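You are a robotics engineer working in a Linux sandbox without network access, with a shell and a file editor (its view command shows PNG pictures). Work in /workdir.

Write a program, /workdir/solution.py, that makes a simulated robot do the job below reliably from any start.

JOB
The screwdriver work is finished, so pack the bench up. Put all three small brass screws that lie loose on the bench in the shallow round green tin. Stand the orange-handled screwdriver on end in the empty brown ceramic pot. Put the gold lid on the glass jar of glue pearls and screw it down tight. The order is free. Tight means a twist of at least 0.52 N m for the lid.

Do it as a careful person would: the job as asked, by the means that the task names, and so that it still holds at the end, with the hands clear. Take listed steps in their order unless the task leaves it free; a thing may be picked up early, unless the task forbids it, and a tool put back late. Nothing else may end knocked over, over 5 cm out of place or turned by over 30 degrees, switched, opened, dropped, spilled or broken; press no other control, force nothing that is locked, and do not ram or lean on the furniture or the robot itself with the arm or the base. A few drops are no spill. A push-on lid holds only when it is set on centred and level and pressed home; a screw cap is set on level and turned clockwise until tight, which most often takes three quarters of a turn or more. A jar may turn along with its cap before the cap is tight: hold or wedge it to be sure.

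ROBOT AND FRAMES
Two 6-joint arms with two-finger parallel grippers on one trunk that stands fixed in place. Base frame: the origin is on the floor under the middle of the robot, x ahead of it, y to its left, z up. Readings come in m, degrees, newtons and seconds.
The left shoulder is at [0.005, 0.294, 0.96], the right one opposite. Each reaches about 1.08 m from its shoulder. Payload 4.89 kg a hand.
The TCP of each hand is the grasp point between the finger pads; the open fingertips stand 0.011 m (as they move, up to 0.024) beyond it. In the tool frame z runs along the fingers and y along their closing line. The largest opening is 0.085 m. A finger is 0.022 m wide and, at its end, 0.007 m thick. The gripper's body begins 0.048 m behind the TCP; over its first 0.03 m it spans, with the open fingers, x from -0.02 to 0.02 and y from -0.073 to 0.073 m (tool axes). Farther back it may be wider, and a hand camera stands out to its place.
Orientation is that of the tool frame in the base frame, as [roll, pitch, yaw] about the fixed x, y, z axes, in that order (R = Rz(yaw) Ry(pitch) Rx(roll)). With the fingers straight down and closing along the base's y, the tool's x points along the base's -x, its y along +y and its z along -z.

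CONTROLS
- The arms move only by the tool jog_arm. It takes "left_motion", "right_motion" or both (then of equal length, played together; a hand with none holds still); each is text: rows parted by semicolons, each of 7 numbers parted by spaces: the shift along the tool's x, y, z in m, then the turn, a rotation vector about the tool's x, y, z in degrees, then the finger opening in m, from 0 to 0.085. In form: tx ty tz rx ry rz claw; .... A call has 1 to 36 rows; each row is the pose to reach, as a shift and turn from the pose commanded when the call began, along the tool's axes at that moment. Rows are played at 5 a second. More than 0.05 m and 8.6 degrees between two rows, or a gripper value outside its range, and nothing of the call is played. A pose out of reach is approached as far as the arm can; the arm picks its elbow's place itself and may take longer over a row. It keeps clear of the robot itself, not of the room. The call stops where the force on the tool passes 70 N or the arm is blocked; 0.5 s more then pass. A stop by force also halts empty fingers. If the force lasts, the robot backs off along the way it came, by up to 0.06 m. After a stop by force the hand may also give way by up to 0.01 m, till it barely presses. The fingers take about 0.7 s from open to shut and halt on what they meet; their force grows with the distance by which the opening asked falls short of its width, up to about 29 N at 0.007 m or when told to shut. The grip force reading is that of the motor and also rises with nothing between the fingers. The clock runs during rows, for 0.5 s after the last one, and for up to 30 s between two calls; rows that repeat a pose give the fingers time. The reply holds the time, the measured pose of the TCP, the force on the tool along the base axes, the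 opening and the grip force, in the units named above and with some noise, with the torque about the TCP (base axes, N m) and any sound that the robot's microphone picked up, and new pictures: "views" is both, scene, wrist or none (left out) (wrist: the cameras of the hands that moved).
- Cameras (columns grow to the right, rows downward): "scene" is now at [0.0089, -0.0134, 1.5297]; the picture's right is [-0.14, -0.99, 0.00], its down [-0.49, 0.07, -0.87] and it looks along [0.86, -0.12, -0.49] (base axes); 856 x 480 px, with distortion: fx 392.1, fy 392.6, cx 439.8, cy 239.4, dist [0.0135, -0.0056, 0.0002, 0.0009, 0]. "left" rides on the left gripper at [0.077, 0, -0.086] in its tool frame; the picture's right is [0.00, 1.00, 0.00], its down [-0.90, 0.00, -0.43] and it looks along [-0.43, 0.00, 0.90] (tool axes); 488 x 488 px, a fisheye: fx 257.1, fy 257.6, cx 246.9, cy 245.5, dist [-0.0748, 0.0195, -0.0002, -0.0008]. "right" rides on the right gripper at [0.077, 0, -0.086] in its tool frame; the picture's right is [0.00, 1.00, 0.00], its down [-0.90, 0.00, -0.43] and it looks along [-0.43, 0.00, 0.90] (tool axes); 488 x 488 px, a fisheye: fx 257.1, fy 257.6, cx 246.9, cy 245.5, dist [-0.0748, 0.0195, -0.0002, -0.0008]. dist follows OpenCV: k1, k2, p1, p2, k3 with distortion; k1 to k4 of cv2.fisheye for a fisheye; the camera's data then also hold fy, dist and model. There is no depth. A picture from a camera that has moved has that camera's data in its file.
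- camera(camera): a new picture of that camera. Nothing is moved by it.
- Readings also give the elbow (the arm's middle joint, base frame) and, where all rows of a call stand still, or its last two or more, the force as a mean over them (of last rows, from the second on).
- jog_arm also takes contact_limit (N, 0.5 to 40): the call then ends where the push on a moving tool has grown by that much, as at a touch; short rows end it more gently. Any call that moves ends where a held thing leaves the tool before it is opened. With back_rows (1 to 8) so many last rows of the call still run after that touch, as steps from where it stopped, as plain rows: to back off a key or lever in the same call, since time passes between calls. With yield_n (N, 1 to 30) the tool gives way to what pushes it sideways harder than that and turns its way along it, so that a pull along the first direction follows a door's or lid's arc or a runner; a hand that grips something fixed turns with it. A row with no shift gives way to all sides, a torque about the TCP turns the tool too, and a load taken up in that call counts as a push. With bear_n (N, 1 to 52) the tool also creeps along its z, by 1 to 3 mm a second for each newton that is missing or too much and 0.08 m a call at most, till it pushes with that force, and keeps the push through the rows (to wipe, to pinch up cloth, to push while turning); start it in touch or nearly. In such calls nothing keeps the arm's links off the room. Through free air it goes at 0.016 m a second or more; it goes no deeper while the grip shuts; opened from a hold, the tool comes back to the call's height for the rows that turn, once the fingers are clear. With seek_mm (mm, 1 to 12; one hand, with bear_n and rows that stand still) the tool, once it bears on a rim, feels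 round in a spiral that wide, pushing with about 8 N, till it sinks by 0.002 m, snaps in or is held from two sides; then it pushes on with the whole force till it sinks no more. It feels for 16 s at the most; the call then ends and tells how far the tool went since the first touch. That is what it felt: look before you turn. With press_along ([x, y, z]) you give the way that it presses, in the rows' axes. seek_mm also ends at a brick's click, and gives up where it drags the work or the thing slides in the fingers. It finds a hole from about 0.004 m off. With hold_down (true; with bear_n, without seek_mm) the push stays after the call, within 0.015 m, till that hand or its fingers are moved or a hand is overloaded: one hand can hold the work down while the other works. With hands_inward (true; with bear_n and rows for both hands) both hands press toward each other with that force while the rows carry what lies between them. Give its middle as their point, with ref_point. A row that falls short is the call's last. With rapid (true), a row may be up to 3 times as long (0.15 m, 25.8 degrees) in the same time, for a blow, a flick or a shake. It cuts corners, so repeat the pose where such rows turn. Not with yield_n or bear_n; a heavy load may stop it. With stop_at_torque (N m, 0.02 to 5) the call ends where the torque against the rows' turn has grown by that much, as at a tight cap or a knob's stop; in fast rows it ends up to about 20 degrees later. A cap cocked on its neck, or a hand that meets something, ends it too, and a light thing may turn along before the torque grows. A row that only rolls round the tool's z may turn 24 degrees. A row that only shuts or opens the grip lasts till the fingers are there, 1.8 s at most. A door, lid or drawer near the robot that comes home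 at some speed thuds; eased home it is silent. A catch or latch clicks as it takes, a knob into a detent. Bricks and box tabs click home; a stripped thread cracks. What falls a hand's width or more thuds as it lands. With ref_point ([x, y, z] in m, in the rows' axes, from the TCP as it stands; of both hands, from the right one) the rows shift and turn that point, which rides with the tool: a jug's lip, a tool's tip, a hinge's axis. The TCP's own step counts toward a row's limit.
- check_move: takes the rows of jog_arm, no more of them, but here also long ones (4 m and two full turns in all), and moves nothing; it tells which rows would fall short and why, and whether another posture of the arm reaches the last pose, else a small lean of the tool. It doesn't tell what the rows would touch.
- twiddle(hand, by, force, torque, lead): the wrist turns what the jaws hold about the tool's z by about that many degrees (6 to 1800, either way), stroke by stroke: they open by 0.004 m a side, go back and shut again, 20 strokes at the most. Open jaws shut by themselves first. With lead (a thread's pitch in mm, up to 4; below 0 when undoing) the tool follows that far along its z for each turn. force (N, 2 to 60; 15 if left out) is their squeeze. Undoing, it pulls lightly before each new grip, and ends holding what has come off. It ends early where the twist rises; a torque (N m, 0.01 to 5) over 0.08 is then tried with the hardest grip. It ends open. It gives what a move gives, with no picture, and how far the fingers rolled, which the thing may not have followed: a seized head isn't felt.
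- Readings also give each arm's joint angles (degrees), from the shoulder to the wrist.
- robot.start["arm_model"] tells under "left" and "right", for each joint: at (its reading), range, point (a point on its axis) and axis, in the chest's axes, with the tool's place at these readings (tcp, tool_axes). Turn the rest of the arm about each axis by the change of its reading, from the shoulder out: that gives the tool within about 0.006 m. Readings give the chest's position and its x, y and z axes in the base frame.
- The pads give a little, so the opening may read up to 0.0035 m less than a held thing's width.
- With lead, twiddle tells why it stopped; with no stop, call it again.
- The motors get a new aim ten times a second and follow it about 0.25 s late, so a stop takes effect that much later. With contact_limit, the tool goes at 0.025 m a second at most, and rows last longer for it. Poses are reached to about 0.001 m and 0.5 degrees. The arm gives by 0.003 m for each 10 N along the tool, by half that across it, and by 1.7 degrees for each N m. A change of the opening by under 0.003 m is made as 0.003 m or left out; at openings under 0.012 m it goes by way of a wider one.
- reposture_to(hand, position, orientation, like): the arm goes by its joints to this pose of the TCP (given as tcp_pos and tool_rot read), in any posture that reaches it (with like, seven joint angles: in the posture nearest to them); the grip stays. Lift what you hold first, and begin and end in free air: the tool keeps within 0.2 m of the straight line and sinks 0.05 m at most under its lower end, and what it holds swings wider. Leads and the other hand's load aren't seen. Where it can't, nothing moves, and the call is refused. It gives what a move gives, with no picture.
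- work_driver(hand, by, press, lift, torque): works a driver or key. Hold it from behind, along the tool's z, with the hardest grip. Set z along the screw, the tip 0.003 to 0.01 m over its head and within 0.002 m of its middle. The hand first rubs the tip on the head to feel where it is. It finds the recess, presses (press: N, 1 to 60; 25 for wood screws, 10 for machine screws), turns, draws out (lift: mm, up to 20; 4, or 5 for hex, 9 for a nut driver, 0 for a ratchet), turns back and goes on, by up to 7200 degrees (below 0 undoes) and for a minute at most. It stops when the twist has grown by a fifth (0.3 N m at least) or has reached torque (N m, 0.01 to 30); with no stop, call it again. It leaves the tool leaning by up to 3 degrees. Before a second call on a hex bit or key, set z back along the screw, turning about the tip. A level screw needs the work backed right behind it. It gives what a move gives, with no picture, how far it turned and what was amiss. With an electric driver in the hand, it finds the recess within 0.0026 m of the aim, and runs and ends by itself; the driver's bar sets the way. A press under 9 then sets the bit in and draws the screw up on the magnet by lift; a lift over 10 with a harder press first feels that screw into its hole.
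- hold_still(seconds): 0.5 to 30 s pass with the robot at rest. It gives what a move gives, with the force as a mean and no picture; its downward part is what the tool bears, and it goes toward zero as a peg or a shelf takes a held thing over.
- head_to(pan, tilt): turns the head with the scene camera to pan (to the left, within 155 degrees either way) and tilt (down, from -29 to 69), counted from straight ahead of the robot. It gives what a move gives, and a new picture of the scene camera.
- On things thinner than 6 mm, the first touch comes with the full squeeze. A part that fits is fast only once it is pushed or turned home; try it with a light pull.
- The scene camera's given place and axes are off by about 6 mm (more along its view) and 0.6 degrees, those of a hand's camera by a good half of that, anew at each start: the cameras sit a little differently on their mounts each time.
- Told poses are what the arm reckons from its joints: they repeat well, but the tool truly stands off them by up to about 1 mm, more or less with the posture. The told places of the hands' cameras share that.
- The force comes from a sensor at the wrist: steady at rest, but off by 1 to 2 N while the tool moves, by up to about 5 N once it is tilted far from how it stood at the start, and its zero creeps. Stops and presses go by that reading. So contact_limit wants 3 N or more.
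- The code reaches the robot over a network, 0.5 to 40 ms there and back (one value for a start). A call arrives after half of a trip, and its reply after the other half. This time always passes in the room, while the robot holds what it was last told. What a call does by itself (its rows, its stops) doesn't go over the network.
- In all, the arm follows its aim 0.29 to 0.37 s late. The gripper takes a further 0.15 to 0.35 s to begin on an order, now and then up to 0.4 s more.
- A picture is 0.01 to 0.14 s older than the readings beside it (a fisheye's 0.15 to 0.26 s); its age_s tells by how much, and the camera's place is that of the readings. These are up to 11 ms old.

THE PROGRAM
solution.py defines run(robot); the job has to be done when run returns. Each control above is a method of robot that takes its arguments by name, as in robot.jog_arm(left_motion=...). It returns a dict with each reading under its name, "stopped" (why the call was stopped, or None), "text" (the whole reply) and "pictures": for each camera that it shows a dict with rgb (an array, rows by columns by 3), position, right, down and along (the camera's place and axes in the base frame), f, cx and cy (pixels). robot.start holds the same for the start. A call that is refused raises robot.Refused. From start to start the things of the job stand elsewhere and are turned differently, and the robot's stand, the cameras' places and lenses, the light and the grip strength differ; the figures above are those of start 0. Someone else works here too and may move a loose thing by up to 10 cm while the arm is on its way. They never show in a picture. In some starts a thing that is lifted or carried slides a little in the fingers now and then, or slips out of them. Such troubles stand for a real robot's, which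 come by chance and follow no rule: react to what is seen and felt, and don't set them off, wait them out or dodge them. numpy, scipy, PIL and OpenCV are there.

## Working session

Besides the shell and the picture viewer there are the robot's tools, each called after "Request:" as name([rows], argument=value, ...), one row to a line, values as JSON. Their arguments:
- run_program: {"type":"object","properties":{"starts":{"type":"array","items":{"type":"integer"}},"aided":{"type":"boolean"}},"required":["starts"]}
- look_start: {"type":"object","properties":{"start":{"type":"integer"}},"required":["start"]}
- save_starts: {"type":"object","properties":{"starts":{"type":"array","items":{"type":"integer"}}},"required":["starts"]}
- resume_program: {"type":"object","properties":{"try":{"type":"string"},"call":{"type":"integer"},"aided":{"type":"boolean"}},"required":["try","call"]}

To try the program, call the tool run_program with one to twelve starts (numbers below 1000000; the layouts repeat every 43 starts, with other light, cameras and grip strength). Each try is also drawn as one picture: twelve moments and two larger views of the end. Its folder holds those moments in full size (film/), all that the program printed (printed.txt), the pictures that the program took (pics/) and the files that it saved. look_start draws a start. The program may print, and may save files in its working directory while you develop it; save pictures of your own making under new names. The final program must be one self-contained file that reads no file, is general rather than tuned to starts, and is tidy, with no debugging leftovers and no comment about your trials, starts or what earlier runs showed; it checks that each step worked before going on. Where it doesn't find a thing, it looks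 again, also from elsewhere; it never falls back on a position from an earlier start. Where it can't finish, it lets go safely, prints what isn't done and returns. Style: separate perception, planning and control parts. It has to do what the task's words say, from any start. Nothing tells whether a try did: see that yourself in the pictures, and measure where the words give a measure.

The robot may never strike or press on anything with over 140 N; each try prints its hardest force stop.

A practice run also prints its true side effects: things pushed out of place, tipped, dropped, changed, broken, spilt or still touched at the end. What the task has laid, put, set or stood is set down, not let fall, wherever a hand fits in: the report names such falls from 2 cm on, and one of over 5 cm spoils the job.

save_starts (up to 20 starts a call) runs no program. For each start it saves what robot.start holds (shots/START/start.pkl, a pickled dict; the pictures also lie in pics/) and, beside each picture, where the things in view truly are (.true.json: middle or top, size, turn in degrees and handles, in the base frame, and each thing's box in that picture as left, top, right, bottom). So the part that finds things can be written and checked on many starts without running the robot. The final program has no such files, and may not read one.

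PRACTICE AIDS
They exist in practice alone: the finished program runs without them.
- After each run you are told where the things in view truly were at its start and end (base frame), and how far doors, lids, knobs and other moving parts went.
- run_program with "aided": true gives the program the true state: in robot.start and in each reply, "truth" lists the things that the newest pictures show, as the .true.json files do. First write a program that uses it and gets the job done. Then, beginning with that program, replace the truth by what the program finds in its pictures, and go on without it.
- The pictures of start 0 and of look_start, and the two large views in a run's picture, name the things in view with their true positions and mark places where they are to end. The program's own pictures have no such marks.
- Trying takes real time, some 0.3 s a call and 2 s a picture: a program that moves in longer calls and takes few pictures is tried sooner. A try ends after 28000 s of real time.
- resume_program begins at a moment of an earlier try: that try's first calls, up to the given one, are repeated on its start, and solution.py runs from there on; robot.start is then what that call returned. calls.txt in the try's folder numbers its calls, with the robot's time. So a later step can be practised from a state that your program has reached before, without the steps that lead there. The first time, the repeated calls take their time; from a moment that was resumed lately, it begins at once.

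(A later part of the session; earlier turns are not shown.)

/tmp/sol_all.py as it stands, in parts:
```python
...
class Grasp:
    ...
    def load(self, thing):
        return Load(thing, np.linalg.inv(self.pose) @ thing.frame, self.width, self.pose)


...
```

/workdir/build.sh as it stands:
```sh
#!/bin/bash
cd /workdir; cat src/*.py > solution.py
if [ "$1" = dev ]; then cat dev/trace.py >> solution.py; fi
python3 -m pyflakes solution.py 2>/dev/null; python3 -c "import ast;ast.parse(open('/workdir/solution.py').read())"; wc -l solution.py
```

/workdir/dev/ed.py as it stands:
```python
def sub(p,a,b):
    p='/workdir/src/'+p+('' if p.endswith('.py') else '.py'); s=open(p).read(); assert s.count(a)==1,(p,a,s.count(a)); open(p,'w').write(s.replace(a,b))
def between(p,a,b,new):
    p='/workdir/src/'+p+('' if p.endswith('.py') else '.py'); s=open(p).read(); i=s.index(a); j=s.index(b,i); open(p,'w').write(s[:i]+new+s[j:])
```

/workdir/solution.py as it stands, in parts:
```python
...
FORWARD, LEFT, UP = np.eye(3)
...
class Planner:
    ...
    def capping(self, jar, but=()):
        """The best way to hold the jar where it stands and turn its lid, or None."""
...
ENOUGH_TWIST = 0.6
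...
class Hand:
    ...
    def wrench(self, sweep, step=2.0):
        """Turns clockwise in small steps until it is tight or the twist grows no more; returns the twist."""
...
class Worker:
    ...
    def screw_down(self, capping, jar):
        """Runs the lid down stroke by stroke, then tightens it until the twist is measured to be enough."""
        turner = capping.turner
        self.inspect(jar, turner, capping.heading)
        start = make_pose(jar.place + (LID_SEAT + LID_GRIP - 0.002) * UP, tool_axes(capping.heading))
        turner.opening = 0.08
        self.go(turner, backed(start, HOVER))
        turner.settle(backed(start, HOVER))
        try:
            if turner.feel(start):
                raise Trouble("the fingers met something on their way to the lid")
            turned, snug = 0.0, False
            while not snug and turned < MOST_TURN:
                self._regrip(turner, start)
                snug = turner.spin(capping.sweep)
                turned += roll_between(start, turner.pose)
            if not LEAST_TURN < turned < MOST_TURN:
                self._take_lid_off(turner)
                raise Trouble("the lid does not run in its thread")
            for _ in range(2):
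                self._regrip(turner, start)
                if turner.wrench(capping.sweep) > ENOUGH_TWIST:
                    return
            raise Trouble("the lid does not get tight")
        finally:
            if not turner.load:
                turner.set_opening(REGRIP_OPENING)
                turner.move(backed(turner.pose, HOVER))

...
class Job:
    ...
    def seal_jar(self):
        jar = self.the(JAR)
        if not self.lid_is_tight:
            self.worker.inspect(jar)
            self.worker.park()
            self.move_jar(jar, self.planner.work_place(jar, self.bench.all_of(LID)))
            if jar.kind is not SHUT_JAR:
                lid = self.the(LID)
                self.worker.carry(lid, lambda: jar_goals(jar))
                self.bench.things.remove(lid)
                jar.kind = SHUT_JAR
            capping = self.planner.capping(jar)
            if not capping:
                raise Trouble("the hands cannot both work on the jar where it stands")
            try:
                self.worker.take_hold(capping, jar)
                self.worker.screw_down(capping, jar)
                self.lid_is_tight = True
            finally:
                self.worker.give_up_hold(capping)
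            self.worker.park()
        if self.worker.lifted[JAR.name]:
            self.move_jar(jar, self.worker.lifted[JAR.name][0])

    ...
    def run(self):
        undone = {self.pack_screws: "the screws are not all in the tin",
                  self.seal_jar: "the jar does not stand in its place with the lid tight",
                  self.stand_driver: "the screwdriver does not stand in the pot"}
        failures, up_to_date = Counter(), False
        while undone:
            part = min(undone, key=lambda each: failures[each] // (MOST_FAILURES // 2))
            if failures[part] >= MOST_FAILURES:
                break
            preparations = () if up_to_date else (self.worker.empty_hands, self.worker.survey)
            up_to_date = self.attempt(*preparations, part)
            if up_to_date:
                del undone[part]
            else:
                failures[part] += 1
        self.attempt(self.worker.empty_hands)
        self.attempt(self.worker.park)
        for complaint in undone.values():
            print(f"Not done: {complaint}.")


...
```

View /workdir/runs/037_start20/film.png

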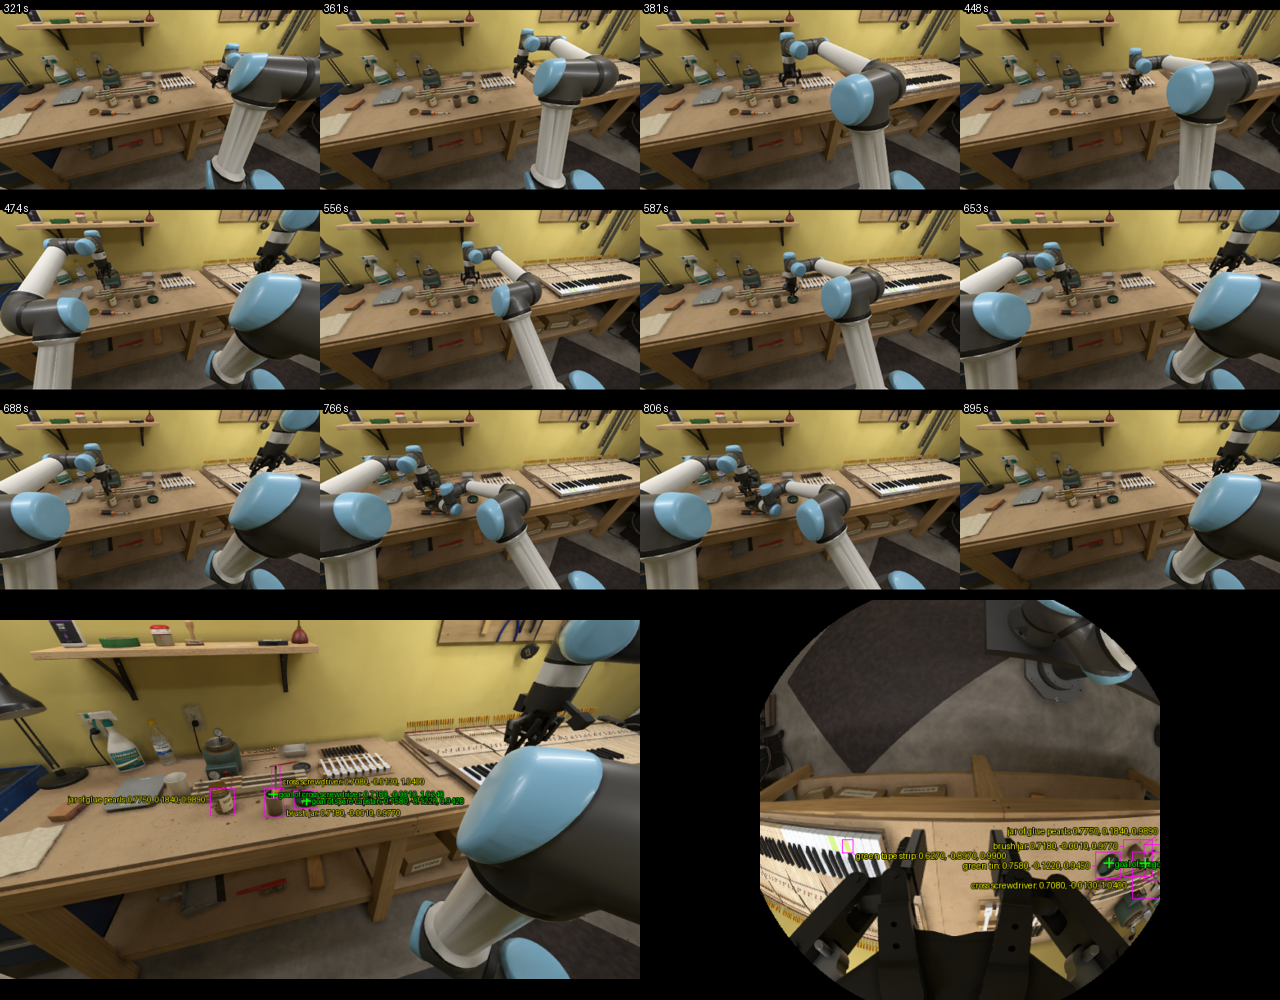

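```bash
cd /workdir && cat src/10_geometry.py src/21_calib.py; ./build.sh; python3 - <<'E'
import ast,re,collections
src=open('/workdir/solution.py').read(); t=ast.parse(src)
names=collections.Counter(re.findall(r'[A-Za-z_]\w*',src))
for n in ast.walk(t):
    if isinstance(n,(ast.FunctionDef,ast.ClassDef)) and names[n.name]<2 and not n.name.startswith('__'): print('unused def',n.name)
for n in t.body:
    if isinstance(n,ast.Assign):
        for x in ast.walk(n.targets[0]):
            if isinstance(x,ast.Name) and names[x.id]<2: print('unused const',x.id)
    if isinstance(n,(ast.Import,ast.ImportFrom)):
        for a in n.names:
            if names[a.asname or a.name]<2: print('unused import',a.name)
print([l for l in src.split('\n') if len(l)>120]); print([l.strip() for l in src.split('\n') if re.search(r'#(?! ===)|print\(|open\(|truth',l)])
E
```

```text
# ======================================================================================
# Geometry
# ======================================================================================

FORWARD, LEFT, UP = np.eye(3)


class Trouble(Exception):
    """A step did not work out; the job puts itself in order and tries again."""


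class OutOfReach(Trouble):
    """No hand can do what a step needs."""


class OutOfSight(Trouble):
    """A thing does not show where it was expected."""


def unit(vector):
    return np.asarray(vector, float) / np.linalg.norm(vector)


def wrap(angle):
    return (angle + 180.0) % 360.0 - 180.0


def direction(heading):
    """Level unit vector(s) at the given heading(s)."""
    angle = np.radians(heading)
    return np.stack([np.cos(angle), np.sin(angle), np.zeros_like(angle)], axis=-1)


def heading_of(vector):
    return math.degrees(math.atan2(vector[1], vector[0]))


def apart(a, b):
    """Level distance between two points."""
    return math.hypot(a[0] - b[0], a[1] - b[1])


def at_height(point, z):
    return np.array([point[0], point[1], z])


def turn(axis, angle):
    return Rotation.from_rotvec(unit(axis) * angle, degrees=True).as_matrix()


def tool_axes(heading, lean=0.0, roll=0.0):
    """Fingers down, closing across `heading`, the camera on the side that faces away from it.

    `lean` swings the fingers toward the heading, `roll` swings them to its left.
    """
    angles = np.stack(np.broadcast_arrays(180.0 - roll, lean, heading + 180.0), axis=-1)
    return Rotation.from_euler("xyz", angles, degrees=True).as_matrix()


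def make_pose(position, axes):
    """One pose, or a stack of them."""
    position = np.asarray(position, float)
    pose = np.zeros(np.broadcast_shapes(position.shape[:-1], axes.shape[:-2]) + (4, 4))
    pose[..., :3, :3], pose[..., :3, 3], pose[..., 3, 3] = axes, position, 1.0
    return pose


def level_pose(position, heading):
    return make_pose(position, turn(UP, heading))


def pose_holding(point, axes, local):
    """The pose with these axes that brings the tool-frame point `local` to `point`."""
    return make_pose(point - np.einsum("...ij,...j->...i", axes, local), axes)


def shifted(pose, shift):
    return make_pose(pose[..., :3, 3] + shift, pose[..., :3, :3])


def backed(pose, distance):
    """The pose drawn back along its own z."""
    return shifted(pose, -distance * pose[..., :3, 2])


def rolled(pose, angle):
    """The pose turned about its own z: clockwise from above when the fingers point down."""
    return make_pose(pose[:3, 3], pose[:3, :3] @ turn(UP, angle))


def roll_between(a, b):
    """How far pose `b` is rolled from pose `a`."""
    return heading_of(a[:3, :3].T @ b[:3, 0])


def transform(pose, points):
    return np.asarray(points) @ np.swapaxes(pose[..., :3, :3], -1, -2) + pose[..., None, :3, 3]


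def combinations_of(*choices):
    """All combinations of the choices, as one flat array for each of them."""
    return [values.ravel() for values in np.meshgrid(*map(np.asarray, choices), indexing="ij")]


def pose_gap(a, b):
    """Distance and angle between two poses."""
    cosine = (np.trace(a[:3, :3].T @ b[:3, :3]) - 1) / 2
    return np.linalg.norm(b[:3, 3] - a[:3, 3]), math.degrees(math.acos(np.clip(cosine, -1, 1)))


def straight(start, end, step=0.03, swing=6.0):
    """Evenly spaced poses on the straight way from `start` (left out) to `end`."""
    length, angle = pose_gap(start, end)
    count = max(1, math.ceil(length / step), math.ceil(angle / swing))
    share = np.arange(1, count + 1)[:, None] / count
    rotation = Rotation.from_matrix(start[:3, :3].T @ end[:3, :3]).as_rotvec()
    poses = np.tile(np.eye(4), (count, 1, 1))
    poses[:, :3, :3] = start[:3, :3] @ Rotation.from_rotvec(share * rotation).as_matrix()
    poses[:, :3, 3] = start[:3, 3] + share * (end[:3, 3] - start[:3, 3])
    return poses


def balls_along(start, end, radius, count):
    """Rows of (x, y, z, radius) for balls strung from `start` to `end`."""
    return np.column_stack([np.linspace(start, end, count), np.full(count, radius)])



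def match_specks(views, grid, level, half=10, reach=14):
    """Specks of the bench top that show in two views: the views' numbers and the specks' rays."""
    points, plans = grid.points(level), []
    for view in views:
        tones, seen = view.sample(points)
        grey, eye = tones[..., LIGHT], view.pose[:3, 3]
        seen &= np.linalg.norm(points - eye, axis=-1) < 1.5 * (eye[2] - level)
        calm = shrink(seen & (np.abs(blur(grey, 3) - blur(grey, 12)) < 0.12), half)
        plans.append((blur(grey, 1) - blur(grey, 5), calm))
    numbers, rays, size = [], [], half + reach
    for pair in itertools.combinations(range(len(views)), 2):
        (first, calm), (second, also_calm) = (plans[number] for number in pair)
        usable = np.pad((calm & also_calm)[size:-size, size:-size], size).astype(np.uint8)
        corners = cv2.goodFeaturesToTrack(first, 60, 0.03, 12, mask=usable, blockSize=5)
        for column, row in [] if corners is None else corners[:, 0].astype(int):
            index, likeness = peak(cv2.matchTemplate(
                second[row - size:row + size + 1, column - size:column + size + 1],
                first[row - half:row + half + 1, column - half:column + half + 1], cv2.TM_CCOEFF_NORMED))
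            if likeness > 0.7:
                places = grid.place([(row, column), index - reach + (row, column)], level)
                numbers.append(pair)
                rays.append([(place - views[number].pose[:3, 3]) @ views[number].pose[:3, :3]
                             for number, place in zip(pair, places)])
    return np.array(numbers, int).reshape(-1, 2), np.array(rays).reshape(-1, 2, 3)


def calibrate(views, grid, level):
    """Corrects the cameras' mounts until the views agree on the specks; returns the bench's height.

    Each view may also stand off by a little on its own, as the arm does from posture to posture.
    """
    numbers, rays = match_specks(views, grid, level)
    lenses = list(dict.fromkeys(view.lens for view in views))
    owner = [lenses.index(view.lens) for view in views]
    told = np.array([view.told for view in views])
    spread = np.concatenate([[0.001], np.tile([0.003] * 3 + [0.005] * 3, len(lenses)),
                             np.full(3 * len(views), 0.0005)])

    def unpack(guess):
        rise, mounts, offsets = np.split(guess * spread, [1, 1 + 6 * len(lenses)])
        return level + rise[0], mounts.reshape(-1, 6), offsets.reshape(-1, 3)

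    def gaps(guess):
        height, mounts, offsets = unpack(guess)
        eyes = told[:, :3, 3] + np.einsum("vij,vj->vi", told[:, :3, :3], mounts[owner, :3]) + offsets
        axes = told[:, :3, :3] @ Rotation.from_rotvec(mounts[owner, 3:]).as_matrix()
        sight = np.einsum("mkij,mkj->mki", axes[numbers], rays)
        hits = eyes[numbers] + sight * (height - eyes[numbers][..., 2:]) / sight[..., 2:]
        return hits[:, 0, :2] - hits[:, 1, :2]

    guess = np.zeros(len(spread))
    for tolerance in (0.008, 0.004, 0.002, 0.001, 0.0007, 0.0007):
        weights = 1 / (1 + np.sum(gaps(guess) ** 2, axis=1, keepdims=True) / tolerance ** 2) / 0.0005
        guess = optimize.least_squares(lambda x: np.concatenate([(gaps(x) * weights).ravel(), x]), guess).x
    height, mounts, _ = unpack(guess)
    for lens, mount in zip(lenses, mounts):
        lens.mount = mount
    return height
2076 solution.py
unused const FORWARD
[]
['# Geometry', '# Perception', '# Planning', '# Control', 'self.slips = []  # the places where a screw left the fingers', 'self.lifted = defaultdict(list)  # for each kind of thing, the places where one was taken up', '# The job', 'print(f"Trouble: {trouble}.")', 'print(f"Not done: {complaint}.")']
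```

```bash
cd /workdir && cat > /tmp/e2.py <<'E'
exec(open('/workdir/dev/ed.py').read())
sub('10_geometry','FORWARD, LEFT, UP = np.eye(3)','LEFT, UP = np.eye(3)[1:]')
sub('60_worker','''        """Runs the lid down stroke by stroke, then tightens it until the twist is measured to be enough."""''',
 '''        """Runs the lid down stroke by stroke, then tightens it; returns the twist that was measured."""''')
sub('60_worker','''                if turner.wrench(capping.sweep) > ENOUGH_TWIST:
                    return
''','''                twist = turner.wrench(capping.sweep)
                if twist > ENOUGH_TWIST:
                    return twist
''')
sub('70_job','''                self.worker.screw_down(capping, jar)
                self.lid_is_tight = True
''','''                twist = self.worker.screw_down(capping, jar)
                self.lid_is_tight = True
                print(f"The lid is tight at {twist:.2f} N m.")
''')
sub('70_job','''        undone = {self.pack_screws: "the screws are not all in the tin",
                  self.seal_jar: "the jar does not stand in its place with the lid tight",
                  self.stand_driver: "the screwdriver does not stand in the pot"}
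''','''        undone = {self.pack_screws: "all three screws in the tin",
                  self.seal_jar: "the lid tight on the jar, and the jar in its place",
                  self.stand_driver: "the screwdriver on end in the pot"}
''')
sub('70_job','''                del undone[part]
''','''                print(f"Done: {undone.pop(part)}.")
''')
sub('70_job','''        for complaint in undone.values():
            print(f"Not done: {complaint}.")
''','''        for aim in undone.values():
            print(f"Not done: {aim}.")
''')
E
python3 /tmp/e2.py; ./build.sh; grep -c FORWARD solution.py; python3 -c "import runpy;print(runpy.run_path('solution.py')['run'])"; tail -32 solution.py; cp -r src /tmp/src_038; md5sum solution.py
```

```text
2078 solution.py
0
<function run at 0x7f9d38660360>
        """Takes the steps in turn and tells whether they all went through; no fault may leave a load aloft."""
        try:
            for step in steps:
                step()
        except Exception as trouble:
            print(f"Trouble: {trouble}.")
            return False
        return True

    def run(self):
        undone = {self.pack_screws: "all three screws in the tin",
                  self.seal_jar: "the lid tight on the jar, and the jar in its place",
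                  self.stand_driver: "the screwdriver on end in the pot"}
        failures, up_to_date = Counter(), False
        while undone:
            part = min(undone, key=lambda each: failures[each] // (MOST_FAILURES // 2))
            if failures[part] >= MOST_FAILURES:
                break
            preparations = () if up_to_date else (self.worker.empty_hands, self.worker.survey)
            up_to_date = self.attempt(*preparations, part)
            if up_to_date:
                print(f"Done: {undone.pop(part)}.")
            else:
                failures[part] += 1
        self.attempt(self.worker.empty_hands)
        self.attempt(self.worker.park)
        for aim in undone.values():
            print(f"Not done: {aim}.")


def run(robot):
    Job(robot).run()
100addc45f04c372fc02978c35de8dfa  solution.py
```

Request:
run_program(starts=[30,31,32,33,34,35,36,37,38,39,40,41])

```text
start 30: the program ran to its end; ended at 558 s after 227 calls; force stops 0; side effects: none; picture: runs/038_start30/film.png
truly, at the start (base frame, m): green tin middle [0.724, -0.348, 0.945], turned -121.0 degrees; spare capstan middle [0.698, -0.248, 0.94], turned -120.0 degrees; cross screwdriver middle [0.71, 0.06, 0.95], turned -90.0 degrees; brush jar middle [0.806, 0.02, 0.977], turned 71.0 degrees; jar of glue pearls middle [0.815, 0.168, 0.989], turned 90.0 degrees
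truly, at the end (base frame, m): spare capstan middle [0.715, -0.336, 0.943], turned 104.0 degrees; green tin middle [0.724, -0.348, 0.945], turned -121.0 degrees; spare capstan middle [0.712, -0.36, 0.944], turned 38.0 degrees; spare capstan middle [0.742, -0.334, 0.943], turned -114.0 degrees; cross screwdriver middle [0.798, 0.019, 1.04], turned -175.0 degrees; brush jar middle [0.803, 0.019, 0.977], turned 71.0 degrees; jar of glue pearls middle [0.816, 0.168, 0.989], turned 91.0 degrees
truly, parts that move: glue pot switch turns from -14 (shut) to 14 (open) degrees: -14 at the start, -14 to -14 on the way, -14 at the end; kitchen scale tare button slides from 0 (shut) to 2 (open) mm: -0 at the start, -0 to -0 on the way, -0 at the end; jacket thermometer needle turns from 0 (shut) to 270 (open) degrees: 0 at the start, 0 to 0 on the way, 0 at the end
Done: all three screws in the tin.
The lid is tight at 0.74 N m.
Done: the lid tight on the jar, and the jar in its place.
Done: the screwdriver on end in the pot.

start 31: the program ran to its end; ended at 469 s after 187 calls; force stops 0; side effects: none; picture: runs/038_start31/film.png
truly, at the start (base frame, m): spare capstan middle [0.804, -0.046, 0.94], turned -73.0 degrees; green tin middle [0.727, -0.33, 0.945], turned -133.0 degrees; spare capstan middle [0.668, -0.12, 0.94], turned 159.0 degrees; cross screwdriver middle [0.71, 0.06, 0.95], turned -90.0 degrees; brush jar middle [0.797, 0.034, 0.977], turned -29.0 degrees; jar of glue pearls middle [0.72, 0.356, 0.989], turned -178.0 degrees
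truly, at the end (base frame, m): spare capstan middle [0.726, -0.31, 0.944], turned -78.0 degrees; green tin middle [0.727, -0.329, 0.945], turned -132.0 degrees; spare capstan middle [0.714, -0.333, 0.944], turned 17.0 degrees; cross screwdriver middle [0.788, 0.041, 1.04], turned 113.0 degrees; brush jar middle [0.794, 0.037, 0.977], turned -28.0 degrees; jar of glue pearls middle [0.72, 0.358, 0.989], turned -178.0 degrees
truly, parts that move: kitchen scale tare button slides from 0 (shut) to 2 (open) mm: -0 at the start, -0 to -0 on the way, -0 at the end; glue pot switch turns from -14 (shut) to 14 (open) degrees: -14 at the start, -14 to -14 on the way, -14 at the end; jacket thermometer needle turns from 0 (shut) to 270 (open) degrees: 0 at the start, 0 to 0 on the way, 0 at the end
Done: all three screws in the tin.
The lid is tight at 0.75 N m.
Done: the lid tight on the jar, and the jar in its place.
Done: the screwdriver on end in the pot.

start 32: the program ran to its end; ended at 471 s after 187 calls; force stops 0; side effects: none; picture: runs/038_start32/film.png
truly, at the start (base frame, m): spare capstan middle [0.827, -0.1, 0.94], turned -146.0 degrees; green tin middle [0.815, -0.369, 0.945], turned -62.0 degrees; spare capstan middle [0.72, -0.18, 0.94], turned -178.0 degrees; spare capstan middle [0.721, -0.11, 0.94], turned 96.0 degrees; cross screwdriver middle [0.789, 0.082, 0.95], turned -179.0 degrees; brush jar middle [0.856, -0.025, 0.977], turned -4.0 degrees; jar of glue pearls middle [0.718, 0.218, 0.989], turned 110.0 degrees
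truly, at the end (base frame, m): green tin middle [0.815, -0.369, 0.945], turned -62.0 degrees; cross screwdriver middle [0.851, -0.01, 1.04], turned 122.0 degrees; brush jar middle [0.855, -0.025, 0.977], turned -2.0 degrees; jar of glue pearls middle [0.718, 0.22, 0.989], turned 111.0 degrees
truly, parts that move: glue pot switch turns from -14 (shut) to 14 (open) degrees: -14 at the start, -14 to -14 on the way, -14 at the end; kitchen scale tare button slides from 0 (shut) to 2 (open) mm: -0 at the start, -0 to -0 on the way, -0 at the end; jacket thermometer needle turns from 0 (shut) to 270 (open) degrees: 0 at the start, 0 to 0 on the way, 0 at the end
Done: all three screws in the tin.
The lid is tight at 0.72 N m.
Done: the lid tight on the jar, and the jar in its place.
Done: the screwdriver on end in the pot.

start 33: the program ran to its end; ended at 498 s after 206 calls; force stops 0; side effects: none; picture: runs/038_start33/film.png
truly, at the start (base frame, m): spare capstan middle [0.665, -0.253, 0.94], turned -6.0 degrees; green tin middle [0.72, -0.351, 0.945], turned 108.0 degrees; spare capstan middle [0.749, -0.213, 0.94], turned -120.0 degrees; spare capstan middle [0.677, -0.091, 0.94], turned -33.0 degrees; cross screwdriver middle [0.664, 0.105, 0.95], turned -101.0 degrees; brush jar middle [0.809, 0.016, 0.977], turned -46.0 degrees; jar of glue pearls middle [0.764, 0.134, 0.989], turned -89.0 degrees
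truly, at the end (base frame, m): spare capstan middle [0.709, -0.331, 0.942], turned -30.0 degrees; green tin middle [0.72, -0.351, 0.945], turned 108.0 degrees; spare capstan middle [0.732, -0.34, 0.944], turned -138.0 degrees; spare capstan middle [0.709, -0.359, 0.944], turned 41.0 degrees; cross screwdriver middle [0.801, 0.015, 1.04], turned -163.0 degrees; brush jar middle [0.809, 0.016, 0.977], turned -46.0 degrees; jar of glue pearls middle [0.764, 0.135, 0.989], turned -88.0 degrees
truly, parts that move: kitchen scale tare button slides from 0 (shut) to 2 (open) mm: -0 at the start, -0 to -0 on the way, -0 at the end; glue pot switch turns from -14 (shut) to 14 (open) degrees: -14 at the start, -14 to -14 on the way, -14 at the end; jacket thermometer needle turns from 0 (shut) to 270 (open) degrees: 0 at the start, 0 to 0 on the way, 0 at the end
Done: all three screws in the tin.
The lid is tight at 0.77 N m.
Done: the lid tight on the jar, and the jar in its place.
Done: the screwdriver on end in the pot.

start 34: the program ran to its end; ended at 1812 s after 514 calls; force stops 0; side effects: none; picture: runs/038_start34/film.png
truly, at the start (base frame, m): green tin middle [0.716, -0.428, 0.945], turned 40.0 degrees; cross screwdriver middle [0.61, 0.062, 0.95], turned 80.0 degrees; brush jar middle [0.734, -0.098, 0.977], turned -47.0 degrees; jar of glue pearls middle [0.738, 0.065, 0.989], turned 126.0 degrees; lid middle [0.72, 0.2, 0.942], turned -90.0 degrees
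truly, at the end (base frame, m): green tin middle [0.716, -0.428, 0.945], turned 39.0 degrees; spare capstan middle [0.823, -0.045, 0.937], turned 52.0 degrees; cross screwdriver middle [0.731, -0.106, 1.04], turned -98.0 degrees; brush jar middle [0.732, -0.103, 0.977], turned -48.0 degrees; jar of glue pearls middle [0.735, 0.067, 0.989], turned 127.0 degrees; polishing rag middle [0.712, 0.695, 0.938], its own corners [[0.601, 0.782, 0.938], [0.628, 0.585, 0.941], [0.823, 0.611, 0.939], [0.799, 0.805, 0.938]], 100% lying open
truly, parts that move: glue pot switch turns from -14 (shut) to 14 (open) degrees: -14 at the start, -14 to -14 on the way, -14 at the end; kitchen scale tare button slides from 0 (shut) to 2 (open) mm: -0 at the start, -0 to -0 on the way, -0 at the end; spray bottle trigger turns from 0 (shut) to 20 (open) degrees: -0 at the start, -0 to -0 on the way, -0 at the end; liner thermometer needle turns from 0 (shut) to 270 (open) degrees: 0 at the start, 0 to 0 on the way, 0 at the end; jacket thermometer needle turns from 0 (shut) to 270 (open) degrees: 0 at the start, 0 to 0 on the way, 0 at the end
Trouble: the screw does not show where it was expected.
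Trouble: the screw slipped in the fingers.
Trouble: a finger catches on something beside the screw.
Trouble: a finger catches on something beside the screw.
Trouble: the fingers met something on their way to the jar.
The lid is tight at 0.72 N m.
Done: the lid tight on the jar, and the jar in its place.
Done: the screwdriver on end in the pot.
Trouble: there is no clear way for the right arm.
Trouble: there is no clear way for the right arm.
Trouble: there is no clear way for the right arm.
Trouble: there is no clear way for the right arm.
Not done: all three screws in the tin.

start 35: the program ran to its end; ended at 642 s after 239 calls; force stops 0; side effects: none; picture: runs/038_start35/film.png
truly, at the start (base frame, m): spare capstan middle [0.646, -0.244, 0.94], turned 131.0 degrees; green tin middle [0.79, -0.416, 0.945], turned -32.0 degrees; spare capstan middle [0.662, -0.131, 0.94], turned -147.0 degrees; cross screwdriver middle [0.67, 0.134, 0.95], turned -74.0 degrees; brush jar middle [0.776, -0.256, 0.977], turned 47.0 degrees; jar of glue pearls middle [0.814, 0.073, 0.989], turned -46.0 degrees; lid middle [0.77, 0.2, 0.942], turned -90.0 degrees
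truly, at the end (base frame, m): green tin middle [0.79, -0.416, 0.945], turned -32.0 degrees; spare capstan middle [0.789, -0.401, 0.942], turned -83.0 degrees; cross screwdriver middle [0.758, -0.246, 1.04], turned 150.0 degrees; brush jar middle [0.777, -0.257, 0.977], turned 47.0 degrees; jar of glue pearls middle [0.815, 0.071, 0.989], turned -45.0 degrees
truly, parts that move: glue pot switch turns from -14 (shut) to 14 (open) degrees: -14 at the start, -14 to -14 on the way, -14 at the end; kitchen scale tare button slides from 0 (shut) to 2 (open) mm: -0 at the start, -0 to -0 on the way, -0 at the end; jacket thermometer needle turns from 0 (shut) to 270 (open) degrees: 0 at the start, 0 to 0 on the way, 0 at the end
Trouble: the screw does not show where it was expected.
Done: all three screws in the tin.
The lid is tight at 0.74 N m.
Done: the lid tight on the jar, and the jar in its place.
Done: the screwdriver on end in the pot.

start 36: the program ran to its end; ended at 575 s after 205 calls; force stops 0; side effects: none; picture: runs/038_start36/film.png
truly, at the start (base frame, m): green tin middle [0.764, -0.468, 0.945], turned -120.0 degrees; cross screwdriver middle [0.735, 0.186, 0.95], turned 75.0 degrees; brush jar middle [0.882, -0.181, 0.977], turned -62.0 degrees; jar of glue pearls middle [0.86, 0.332, 0.989], turned -67.0 degrees
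truly, at the end (base frame, m): green tin middle [0.764, -0.469, 0.945], turned -120.0 degrees; spare capstan middle [0.776, -0.485, 0.942], turned 85.0 degrees; spare capstan middle [0.749, -0.473, 0.944], turned 17.0 degrees; cross screwdriver middle [0.873, -0.182, 1.04], turned 164.0 degrees; brush jar middle [0.882, -0.181, 0.977], turned -63.0 degrees; jar of glue pearls middle [0.859, 0.331, 0.989], turned -66.0 degrees
truly, parts that move: glue pot switch turns from -14 (shut) to 14 (open) degrees: -14 at the start, -14 to -14 on the way, -14 at the end; kitchen scale tare button slides from 0 (shut) to 2 (open) mm: -0 at the start, -0 to -0 on the way, -0 at the end; jacket thermometer needle turns from 0 (shut) to 270 (open) degrees: 0 at the start, 0 to 0 on the way, 0 at the end
Done: all three screws in the tin.
The lid is tight at 0.75 N m.
Done: the lid tight on the jar, and the jar in its place.
Done: the screwdriver on end in the pot.

start 37: the program ran to its end; ended at 1400 s after 451 calls; force stops 0; side effects: none; picture: runs/038_start37/film.png
truly, at the start (base frame, m): green tin middle [0.837, -0.324, 0.945], turned 102.0 degrees; spare capstan middle [0.664, -0.137, 0.94], turned 87.0 degrees; spare capstan middle [0.679, -0.077, 0.94], turned -4.0 degrees; cross screwdriver middle [0.674, 0.137, 0.95], turned -113.0 degrees; brush jar middle [0.787, 0.054, 0.977], turned -82.0 degrees; jar of glue pearls middle [0.771, 0.383, 0.989], turned -81.0 degrees
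truly, at the end (base frame, m): green tin middle [0.836, -0.325, 0.945], turned 102.0 degrees; cross screwdriver middle [0.796, 0.041, 1.039], turned -58.0 degrees; brush jar middle [0.788, 0.055, 0.977], turned -82.0 degrees; jar of glue pearls middle [0.773, 0.382, 0.989], turned -81.0 degrees
truly, parts that move: glue pot switch turns from -14 (shut) to 14 (open) degrees: -14 at the start, -14 to -14 on the way, -14 at the end; kitchen scale tare button slides from 0 (shut) to 2 (open) mm: -0 at the start, -0 to -0 on the way, -0 at the end; jacket thermometer needle turns from 0 (shut) to 270 (open) degrees: 0 at the start, 0 to 0 on the way, 0 at the end; white piano key one turns from 0 (shut) to 2 (open) degrees: -0 at the start, -0 to -0 on the way, -0 at the end; white piano key three turns from 0 (shut) to 2 (open) degrees: -0 at the start, -0 to -0 on the way, -0 at the end
Trouble: there is no clear way for the right arm.
Trouble: there is no clear way for the right arm.
Trouble: there is no clear way for the right arm.
Done: all three screws in the tin.
Trouble: the fingers met something on their way to the jar.
Trouble: the fingers met something on their way to the jar.
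The lid is tight at 0.75 N m.
Done: the lid tight on the jar, and the jar in its place.
Done: the screwdriver on end in the pot.

start 38: the program ran to its end; ended at 1665 s after 531 calls; force stops 0; side effects: none; picture: runs/038_start38/film.png
truly, at the start (base frame, m): green tin middle [0.698, -0.423, 0.945], turned 147.0 degrees; cross screwdriver middle [0.717, -0.148, 0.95], turned 107.0 degrees; brush jar middle [0.823, -0.052, 0.977], turned -75.0 degrees; jar of glue pearls middle [0.823, 0.107, 0.989], turned -22.0 degrees
truly, at the end (base frame, m): spare capstan middle [1.009, -0.041, 0.939], turned 88.0 degrees; green tin middle [0.695, -0.419, 0.945], turned 146.0 degrees; spare capstan middle [0.683, -0.431, 0.944], turned 41.0 degrees; spare capstan middle [0.7, -0.407, 0.944], turned 61.0 degrees; cross screwdriver middle [0.835, -0.039, 1.039], turned 51.0 degrees; brush jar middle [0.824, -0.052, 0.977], turned -76.0 degrees; jar of glue pearls middle [0.823, 0.105, 0.989], turned -22.0 degrees
truly, parts that move: glue pot switch turns from -14 (shut) to 14 (open) degrees: -14 at the start, -14 to -14 on the way, -14 at the end; kitchen scale tare button slides from 0 (shut) to 2 (open) mm: -0 at the start, -0 to -0 on the way, -0 at the end; liner thermometer needle turns from 0 (shut) to 270 (open) degrees: 0 at the start, 0 to 0 on the way, 0 at the end; jacket thermometer needle turns from 0 (shut) to 270 (open) degrees: 0 at the start, 0 to 0 on the way, 0 at the end
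Trouble: the screw slipped in the fingers.
Trouble: the screw slipped in the fingers.
Trouble: the screw does not show where it was expected.
Trouble: no further screw was found lying on the bench.
The lid is tight at 0.74 N m.
Done: the lid tight on the jar, and the jar in its place.
Done: the screwdriver on end in the pot.
Trouble: the fingers met something on their way to the screw.
Trouble: there is no clear way for the right arm.
Trouble: the fingers met something on their way to the screw.
Trouble: no further screw was found lying on the bench.
Not done: all three screws in the tin.

start 39: the program ran to its end; ended at 748 s after 271 calls; force stops 0; side effects: none; picture: runs/038_start39/film.png
truly, at the start (base frame, m): green tin middle [0.785, -0.444, 0.945], turned -88.0 degrees; cross screwdriver middle [0.769, 0.154, 0.95], turned -13.0 degrees; brush jar middle [0.803, 0.022, 0.977], turned -176.0 degrees; jar of glue pearls middle [0.734, 0.37, 0.989], turned -59.0 degrees
truly, at the end (base frame, m): spare capstan middle [0.785, -0.425, 0.944], turned -97.0 degrees; green tin middle [0.784, -0.444, 0.945], turned -88.0 degrees; cross screwdriver middle [0.797, 0.018, 1.04], turned -144.0 degrees; brush jar middle [0.803, 0.022, 0.977], turned -176.0 degrees; jar of glue pearls middle [0.735, 0.368, 0.989], turned -65.0 degrees
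truly, parts that move: glue pot switch turns from -14 (shut) to 14 (open) degrees: -14 at the start, -14 to -14 on the way, -14 at the end; kitchen scale tare button slides from 0 (shut) to 2 (open) mm: -0 at the start, -0 to -0 on the way, -0 at the end; liner thermometer needle turns from 0 (shut) to 270 (open) degrees: 0 at the start, 0 to 0 on the way, 0 at the end; jacket thermometer needle turns from 0 (shut) to 270 (open) degrees: 0 at the start, 0 to 0 on the way, 0 at the end
Trouble: the screw slipped in the fingers.
Done: all three screws in the tin.
The lid is tight at 0.73 N m.
Done: the lid tight on the jar, and the jar in its place.
Trouble: the fingers shut to 0.0000 m, which is not the screwdriver.
Done: the screwdriver on end in the pot.

start 40: the program ran to its end; ended at 464 s after 172 calls; force stops 0; side effects: none; picture: runs/038_start40/film.png
truly, at the start (base frame, m): spare capstan middle [0.813, 0.017, 0.94], turned 73.0 degrees; green tin middle [0.804, -0.421, 0.945], turned -114.0 degrees; spare capstan middle [0.799, -0.285, 0.94], turned 28.0 degrees; spare capstan middle [0.692, -0.121, 0.94], turned -32.0 degrees; cross screwdriver middle [0.717, 0.055, 0.95], turned 108.0 degrees; brush jar middle [0.878, 0.102, 0.977], turned -173.0 degrees; jar of glue pearls middle [0.72, 0.275, 0.989], turned 130.0 degrees
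truly, at the end (base frame, m): green tin middle [0.804, -0.421, 0.945], turned -114.0 degrees; spare capstan middle [0.807, -0.406, 0.944], turned -99.0 degrees; cross screwdriver middle [0.871, 0.1, 1.04], turned -157.0 degrees; brush jar middle [0.879, 0.103, 0.977], turned -172.0 degrees; jar of glue pearls middle [0.721, 0.275, 0.989], turned 128.0 degrees
truly, parts that move: glue pot switch turns from -14 (shut) to 14 (open) degrees: -14 at the start, -14 to -14 on the way, -14 at the end; kitchen scale tare button slides from 0 (shut) to 2 (open) mm: -0 at the start, -0 to -0 on the way, -0 at the end; jacket thermometer needle turns from 0 (shut) to 270 (open) degrees: 0 at the start, 0 to 0 on the way, 0 at the end
Done: all three screws in the tin.
The lid is tight at 0.72 N m.
Done: the lid tight on the jar, and the jar in its place.
Done: the screwdriver on end in the pot.

start 41: the program ran to its end; ended at 458 s after 171 calls; force stops 0; side effects: none; picture: runs/038_start41/film.png
truly, at the start (base frame, m): spare capstan middle [0.678, -0.214, 0.94], turned -140.0 degrees; green tin middle [0.773, -0.297, 0.945], turned 61.0 degrees; spare capstan middle [0.682, -0.287, 0.94], turned 166.0 degrees; spare capstan middle [0.666, -0.021, 0.94], turned -114.0 degrees; cross screwdriver middle [0.675, 0.131, 0.95], turned 110.0 degrees; brush jar middle [0.785, -0.04, 0.977], turned -175.0 degrees; jar of glue pearls middle [0.788, 0.282, 0.989], turned 10.0 degrees
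truly, at the end (base frame, m): green tin middle [0.773, -0.297, 0.945], turned 61.0 degrees; spare capstan middle [0.778, -0.281, 0.944], turned -99.0 degrees; cross screwdriver middle [0.784, -0.039, 1.04], turned -90.0 degrees; brush jar middle [0.785, -0.04, 0.977], turned -175.0 degrees; jar of glue pearls middle [0.79, 0.28, 0.989], turned 9.0 degrees
truly, parts that move: kitchen scale tare button slides from 0 (shut) to 2 (open) mm: -0 at the start, -0 to -0 on the way, -0 at the end; glue pot switch turns from -14 (shut) to 14 (open) degrees: -14 at the start, -14 to -14 on the way, -14 at the end; jacket thermometer needle turns from 0 (shut) to 270 (open) degrees: 0 at the start, 0 to 0 on the way, 0 at the end
Done: all three screws in the tin.
The lid is tight at 0.72 N m.
Done: the lid tight on the jar, and the jar in its place.
Done: the screwdriver on end in the pot.
```

```bash
cd /workdir; ls runs/038_start34 runs/038_start34/pics | head -20; ls runs/038_start34/pics/*.png | wc -l; cat runs/038_start34/pics/$(ls runs/038_start34/pics | grep json | sed -n 20p); echo; head -5 runs/038_start34/calls.txt; cat > /tmp/seq.py <<'E'
import sys,glob,json,numpy as np
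run=sys.argv[1]
calls=[l.split() for l in open(f'/workdir/runs/{run}/calls.txt')]
pics=sorted(glob.glob(f'/workdir/runs/{run}/pics/*.json')); pics=[p for p in pics if 'true' not in p]
cam=[c for c in calls if c[-1]=='camera']
print(len(cam),len(pics))
pics=pics[len(pics)-len(cam):]; last=0; out=[]
for c,p in zip(cam,pics):
    j=json.load(open(p)); n=p.split('/')[-1][:-5]
    out.append('%s c%s(+%d) (%.2f %.2f %.2f)'%(n[:5],c[0],int(c[0])-last-1,j['position'][0],j['position'][1],j['position'][2]-0.935)); last=int(c[0])
for i in range(0,len(out),4): print(' | '.join(out[i:i+4]))
E
python3 /tmp/seq.py 038_start34
```

```text
runs/038_start34:
calls.txt
film
film.png
pics
printed.txt
solution.py

runs/038_start34/pics:
000_left.json
000_left.png
000_right.json
000_right.png
000_scene.json
000_scene.png
004_left.json
004_left.png
007_left.json
007_left.png
009_left.json
159
{"position": [0.7258, -0.1471, 1.1343], "right": [-0.9851, 0.1721, -0.0006], "down": [0.155, 0.8884, 0.4321], "along": [0.0749, 0.4255, -0.9019], "f": 257.1, "cx": 246.9, "cy": 245.5, "fy": 257.6, "dist": [-0.0748, 0.0195, -0.0002, -0.0008], "model": "fisheye", "age_s": 0.159}
1 5.0 s jog_arm
2 8.8 s jog_arm
3 8.8 s camera
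4 11.9 s jog_arm
5 11.9 s camera
156 159
004_l c3(+2) (0.70 0.39 0.27) | 007_l c5(+1) (0.84 0.35 0.27) | 009_l c7(+1) (0.84 0.21 0.27) | 012_l c9(+1) (0.60 0.25 0.27)
014_l c11(+1) (0.68 0.12 0.27) | 017_l c13(+1) (0.84 0.07 0.27) | 021_r c16(+2) (0.68 -0.52 0.27) | 024_r c18(+1) (0.86 -0.43 0.27)
027_r c20(+1) (0.68 -0.32 0.27) | 029_r c22(+1) (0.86 -0.22 0.27) | 032_r c24(+1) (0.80 -0.09 0.27) | 034_r c26(+1) (0.62 -0.12 0.27)
039_r c29(+2) (0.72 -0.43 0.20) | 041_r c31(+1) (0.70 -0.29 0.17) | 054_r c41(+9) (0.71 -0.25 0.19) | 057_r c43(+1) (0.72 -0.21 0.20)
059_r c45(+1) (0.73 -0.15 0.20) | 062_r c47(+1) (0.72 -0.27 0.20) | 066_l c50(+2) (0.72 0.44 0.27) | 068_l c52(+1) (0.84 0.40 0.27)
070_l c54(+1) (0.86 0.25 0.27) | 073_l c56(+1) (0.62 0.30 0.27) | 075_l c58(+1) (0.70 0.17 0.27) | 077_l c60(+1) (0.88 0.11 0.27)
081_r c63(+2) (0.70 -0.47 0.27) | 083_r c65(+1) (0.88 -0.38 0.27) | 086_r c67(+1) (0.70 -0.27 0.27) | 088_r c69(+1) (0.88 -0.17 0.27)
090_r c71(+1) (0.79 -0.06 0.27) | 093_r c73(+1) (0.64 -0.07 0.27) | 097_r c76(+2) (0.72 -0.43 0.20) | 099_r c78(+1) (0.75 -0.26 0.17)
109_r c87(+8) (0.70 -0.46 0.15) | 116_r c93(+5) (0.72 -0.43 0.20) | 119_r c95(+1) (0.60 -0.33 0.17) | 129_r c104(+8) (0.70 -0.44 0.15)
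136_r c110(+5) (0.72 -0.43 0.20) | 138_r c112(+1) (0.86 -0.06 0.18) | 155_l c127(+14) (0.73 0.34 0.27) | 158_l c129(+1) (0.83 0.31 0.27)
160_l c131(+1) (0.89 0.15 0.27) | 162_l c133(+1) (0.63 0.20 0.27) | 164_l c135(+1) (0.71 0.07 0.27) | 166_l c137(+1) (0.87 0.02 0.27)
170_r c140(+2) (0.71 -0.57 0.27) | 172_r c142(+1) (0.89 -0.48 0.27) | 174_r c144(+1) (0.71 -0.37 0.27) | 176_r c146(+1) (0.89 -0.27 0.27)
179_r c148(+1) (0.82 -0.15 0.27) | 181_r c150(+1) (0.65 -0.17 0.27) | 185_r c153(+2) (0.72 -0.43 0.20) | 187_r c155(+1) (0.72 -0.05 0.16)
201_r c167(+11) (0.70 -0.04 0.14) | 214_r c179(+11) (0.87 -0.01 0.18) | 221_r c185(+5) (0.90 -0.06 0.17) | 224_r c187(+1) (0.73 -0.03 0.16)
226_r c189(+1) (0.82 -0.04 0.20) | 238_l c200(+10) (0.67 0.41 0.27) | 240_l c202(+1) (0.83 0.37 0.27) | 242_l c204(+1) (0.83 0.22 0.27)
244_l c206(+1) (0.57 0.27 0.27) | 246_l c208(+1) (0.65 0.14 0.27) | 249_l c210(+1) (0.83 0.08 0.27) | 252_r c213(+2) (0.65 -0.50 0.27)
254_r c215(+1) (0.83 -0.41 0.27) | 256_r c217(+1) (0.65 -0.30 0.27) | 258_r c219(+1) (0.83 -0.20 0.27) | 260_r c221(+1) (0.79 -0.07 0.27)
262_r c223(+1) (0.59 -0.10 0.27) | 266_r c226(+2) (0.71 -0.42 0.20) | 268_r c228(+1) (0.74 -0.07 0.17) | 275_r c234(+5) (0.74 -0.07 0.17)
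277_r c236(+1) (0.82 -0.05 0.20) | 284_r c242(+5) (0.74 -0.05 0.17) | 294_r c252(+9) (0.89 -0.06 0.17) | 297_r c254(+1) (0.82 -0.04 0.20)
307_l c264(+9) (0.70 0.39 0.27) | 309_l c266(+1) (0.84 0.35 0.27) | 312_l c268(+1) (0.84 0.20 0.27) | 314_l c270(+1) (0.60 0.25 0.27)
316_l c272(+1) (0.68 0.12 0.27) | 318_l c274(+1) (0.84 0.07 0.27) | 321_r c277(+2) (0.68 -0.52 0.27) | 323_r c279(+1) (0.86 -0.43 0.27)
325_r c281(+1) (0.68 -0.32 0.27) | 327_r c283(+1) (0.86 -0.22 0.27) | 329_r c285(+1) (0.81 -0.09 0.27) | 331_r c287(+1) (0.62 -0.12 0.27)
335_l c290(+2) (0.74 0.06 0.26) | 338_l c293(+2) (0.71 0.28 0.17) | 344_l c299(+5) (0.74 0.09 0.23) | 370_l c324(+24) (0.73 0.06 0.26)
378_l c332(+7) (0.72 0.44 0.27) | 380_l c334(+1) (0.84 0.40 0.27) | 382_l c336(+1) (0.86 0.25 0.27) | 384_l c338(+1) (0.62 0.30 0.27)
386_l c340(+1) (0.70 0.17 0.27) | 388_l c342(+1) (0.88 0.11 0.27) | 392_r c345(+2) (0.70 -0.47 0.27) | 394_r c347(+1) (0.88 -0.38 0.27)
396_r c349(+1) (0.70 -0.27 0.27) | 398_r c351(+1) (0.88 -0.17 0.27) | 400_r c353(+1) (0.79 -0.06 0.27) | 402_r c355(+1) (0.64 -0.07 0.27)
406_l c358(+2) (0.74 0.06 0.26) | 411_l c363(+4) (0.73 0.06 0.27) | 416_l c368(+4) (0.73 0.07 0.26) | 450_r c401(+32) (0.74 -0.10 0.23)
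452_r c403(+1) (0.59 0.07 0.19) | 460_r c410(+6) (0.67 -0.18 0.17) | 463_r c413(+2) (0.67 -0.21 0.07) | 466_r c416(+2) (0.64 -0.25 0.09)
468_r c418(+1) (0.72 -0.43 0.20) | 470_r c420(+1) (0.82 -0.04 0.20) | 474_l c423(+2) (0.73 0.34 0.33) | 476_l c425(+1) (0.79 0.31 0.33)
478_l c427(+1) (0.89 0.15 0.33) | 480_l c429(+1) (0.63 0.20 0.33) | 482_l c431(+1) (0.69 0.08 0.33) | 484_l c433(+1) (0.84 0.04 0.33)
487_r c436(+2) (0.71 -0.57 0.33) | 489_r c438(+1) (0.89 -0.48 0.33) | 491_r c440(+1) (0.71 -0.37 0.33) | 493_r c442(+1) (0.89 -0.27 0.33)
495_r c444(+1) (0.78 -0.16 0.33) | 497_r c446(+1) (0.61 -0.19 0.33) | 501_r c449(+2) (0.72 -0.43 0.20) | 503_r c451(+1) (0.83 -0.04 0.20)
506_l c454(+2) (0.67 0.41 0.33) | 508_l c456(+1) (0.79 0.37 0.33) | 510_l c458(+1) (0.81 0.22 0.33) | 512_l c460(+1) (0.57 0.27 0.33)
514_l c462(+1) (0.65 0.14 0.33) | 516_l c464(+1) (0.81 0.09 0.33) | 519_r c467(+2) (0.65 -0.50 0.33) | 521_r c469(+1) (0.83 -0.41 0.33)
523_r c471(+1) (0.65 -0.30 0.33) | 525_r c473(+1) (0.83 -0.20 0.33) | 527_r c475(+1) (0.76 -0.08 0.33) | 529_r c477(+1) (0.59 -0.10 0.33)
533_r c480(+2) (0.72 -0.43 0.20) | 535_r c482(+1) (0.91 -0.08 0.16) | 538_l c485(+2) (0.70 0.39 0.33) | 540_l c487(+1) (0.80 0.35 0.33)
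542_l c489(+1) (0.80 0.22 0.33) | 544_l c491(+1) (0.60 0.25 0.33) | 546_l c493(+1) (0.68 0.12 0.33) | 548_l c495(+1) (0.84 0.07 0.33)
552_r c498(+2) (0.68 -0.52 0.33) | 554_r c500(+1) (0.86 -0.43 0.33) | 556_r c502(+1) (0.68 -0.32 0.33) | 558_r c504(+1) (0.84 -0.22 0.33)
560_r c506(+1) (0.77 -0.11 0.33) | 562_r c508(+1) (0.62 -0.12 0.33) | 565_r c511(+2) (0.72 -0.43 0.20) | 567_r c513(+1) (0.82 -0.04 0.20)
```

```bash
cd /workdir && cat > dev/show.py <<'E'
import sys,glob,cv2,numpy as np
run=sys.argv[1]; cols=int(sys.argv[2]); ims=[]
for a in sys.argv[3:]:
    k,*crop=a.split(':'); im=cv2.imread(glob.glob(f'/workdir/runs/{run}/pics/{int(k):03d}_[lr]*.png')[0])
    if crop:
        x,y,h=map(int,crop[0].split(',')); im=cv2.resize(im[max(y-h,0):y+h,max(x-h,0):x+h],(488,488),interpolation=cv2.INTER_CUBIC)
    cv2.putText(im,k,(5,20),0,0.6,(0,255,255),2); ims.append(im)
while len(ims)%cols: ims.append(ims[0]*0)
cv2.imwrite('/workdir/dev/v.png',np.vstack([np.hstack(ims[i:i+cols]) for i in range(0,len(ims),cols)]))
E
python3 dev/show.py 038_start34 4 138 187 201 214 221 226 277 294 297 370 535 567; python3 /tmp/seq.py 038_start38 > /tmp/s38.txt; python3 /tmp/seq.py 038_start37 > /tmp/s37.txt
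```

```text
(no output)
```

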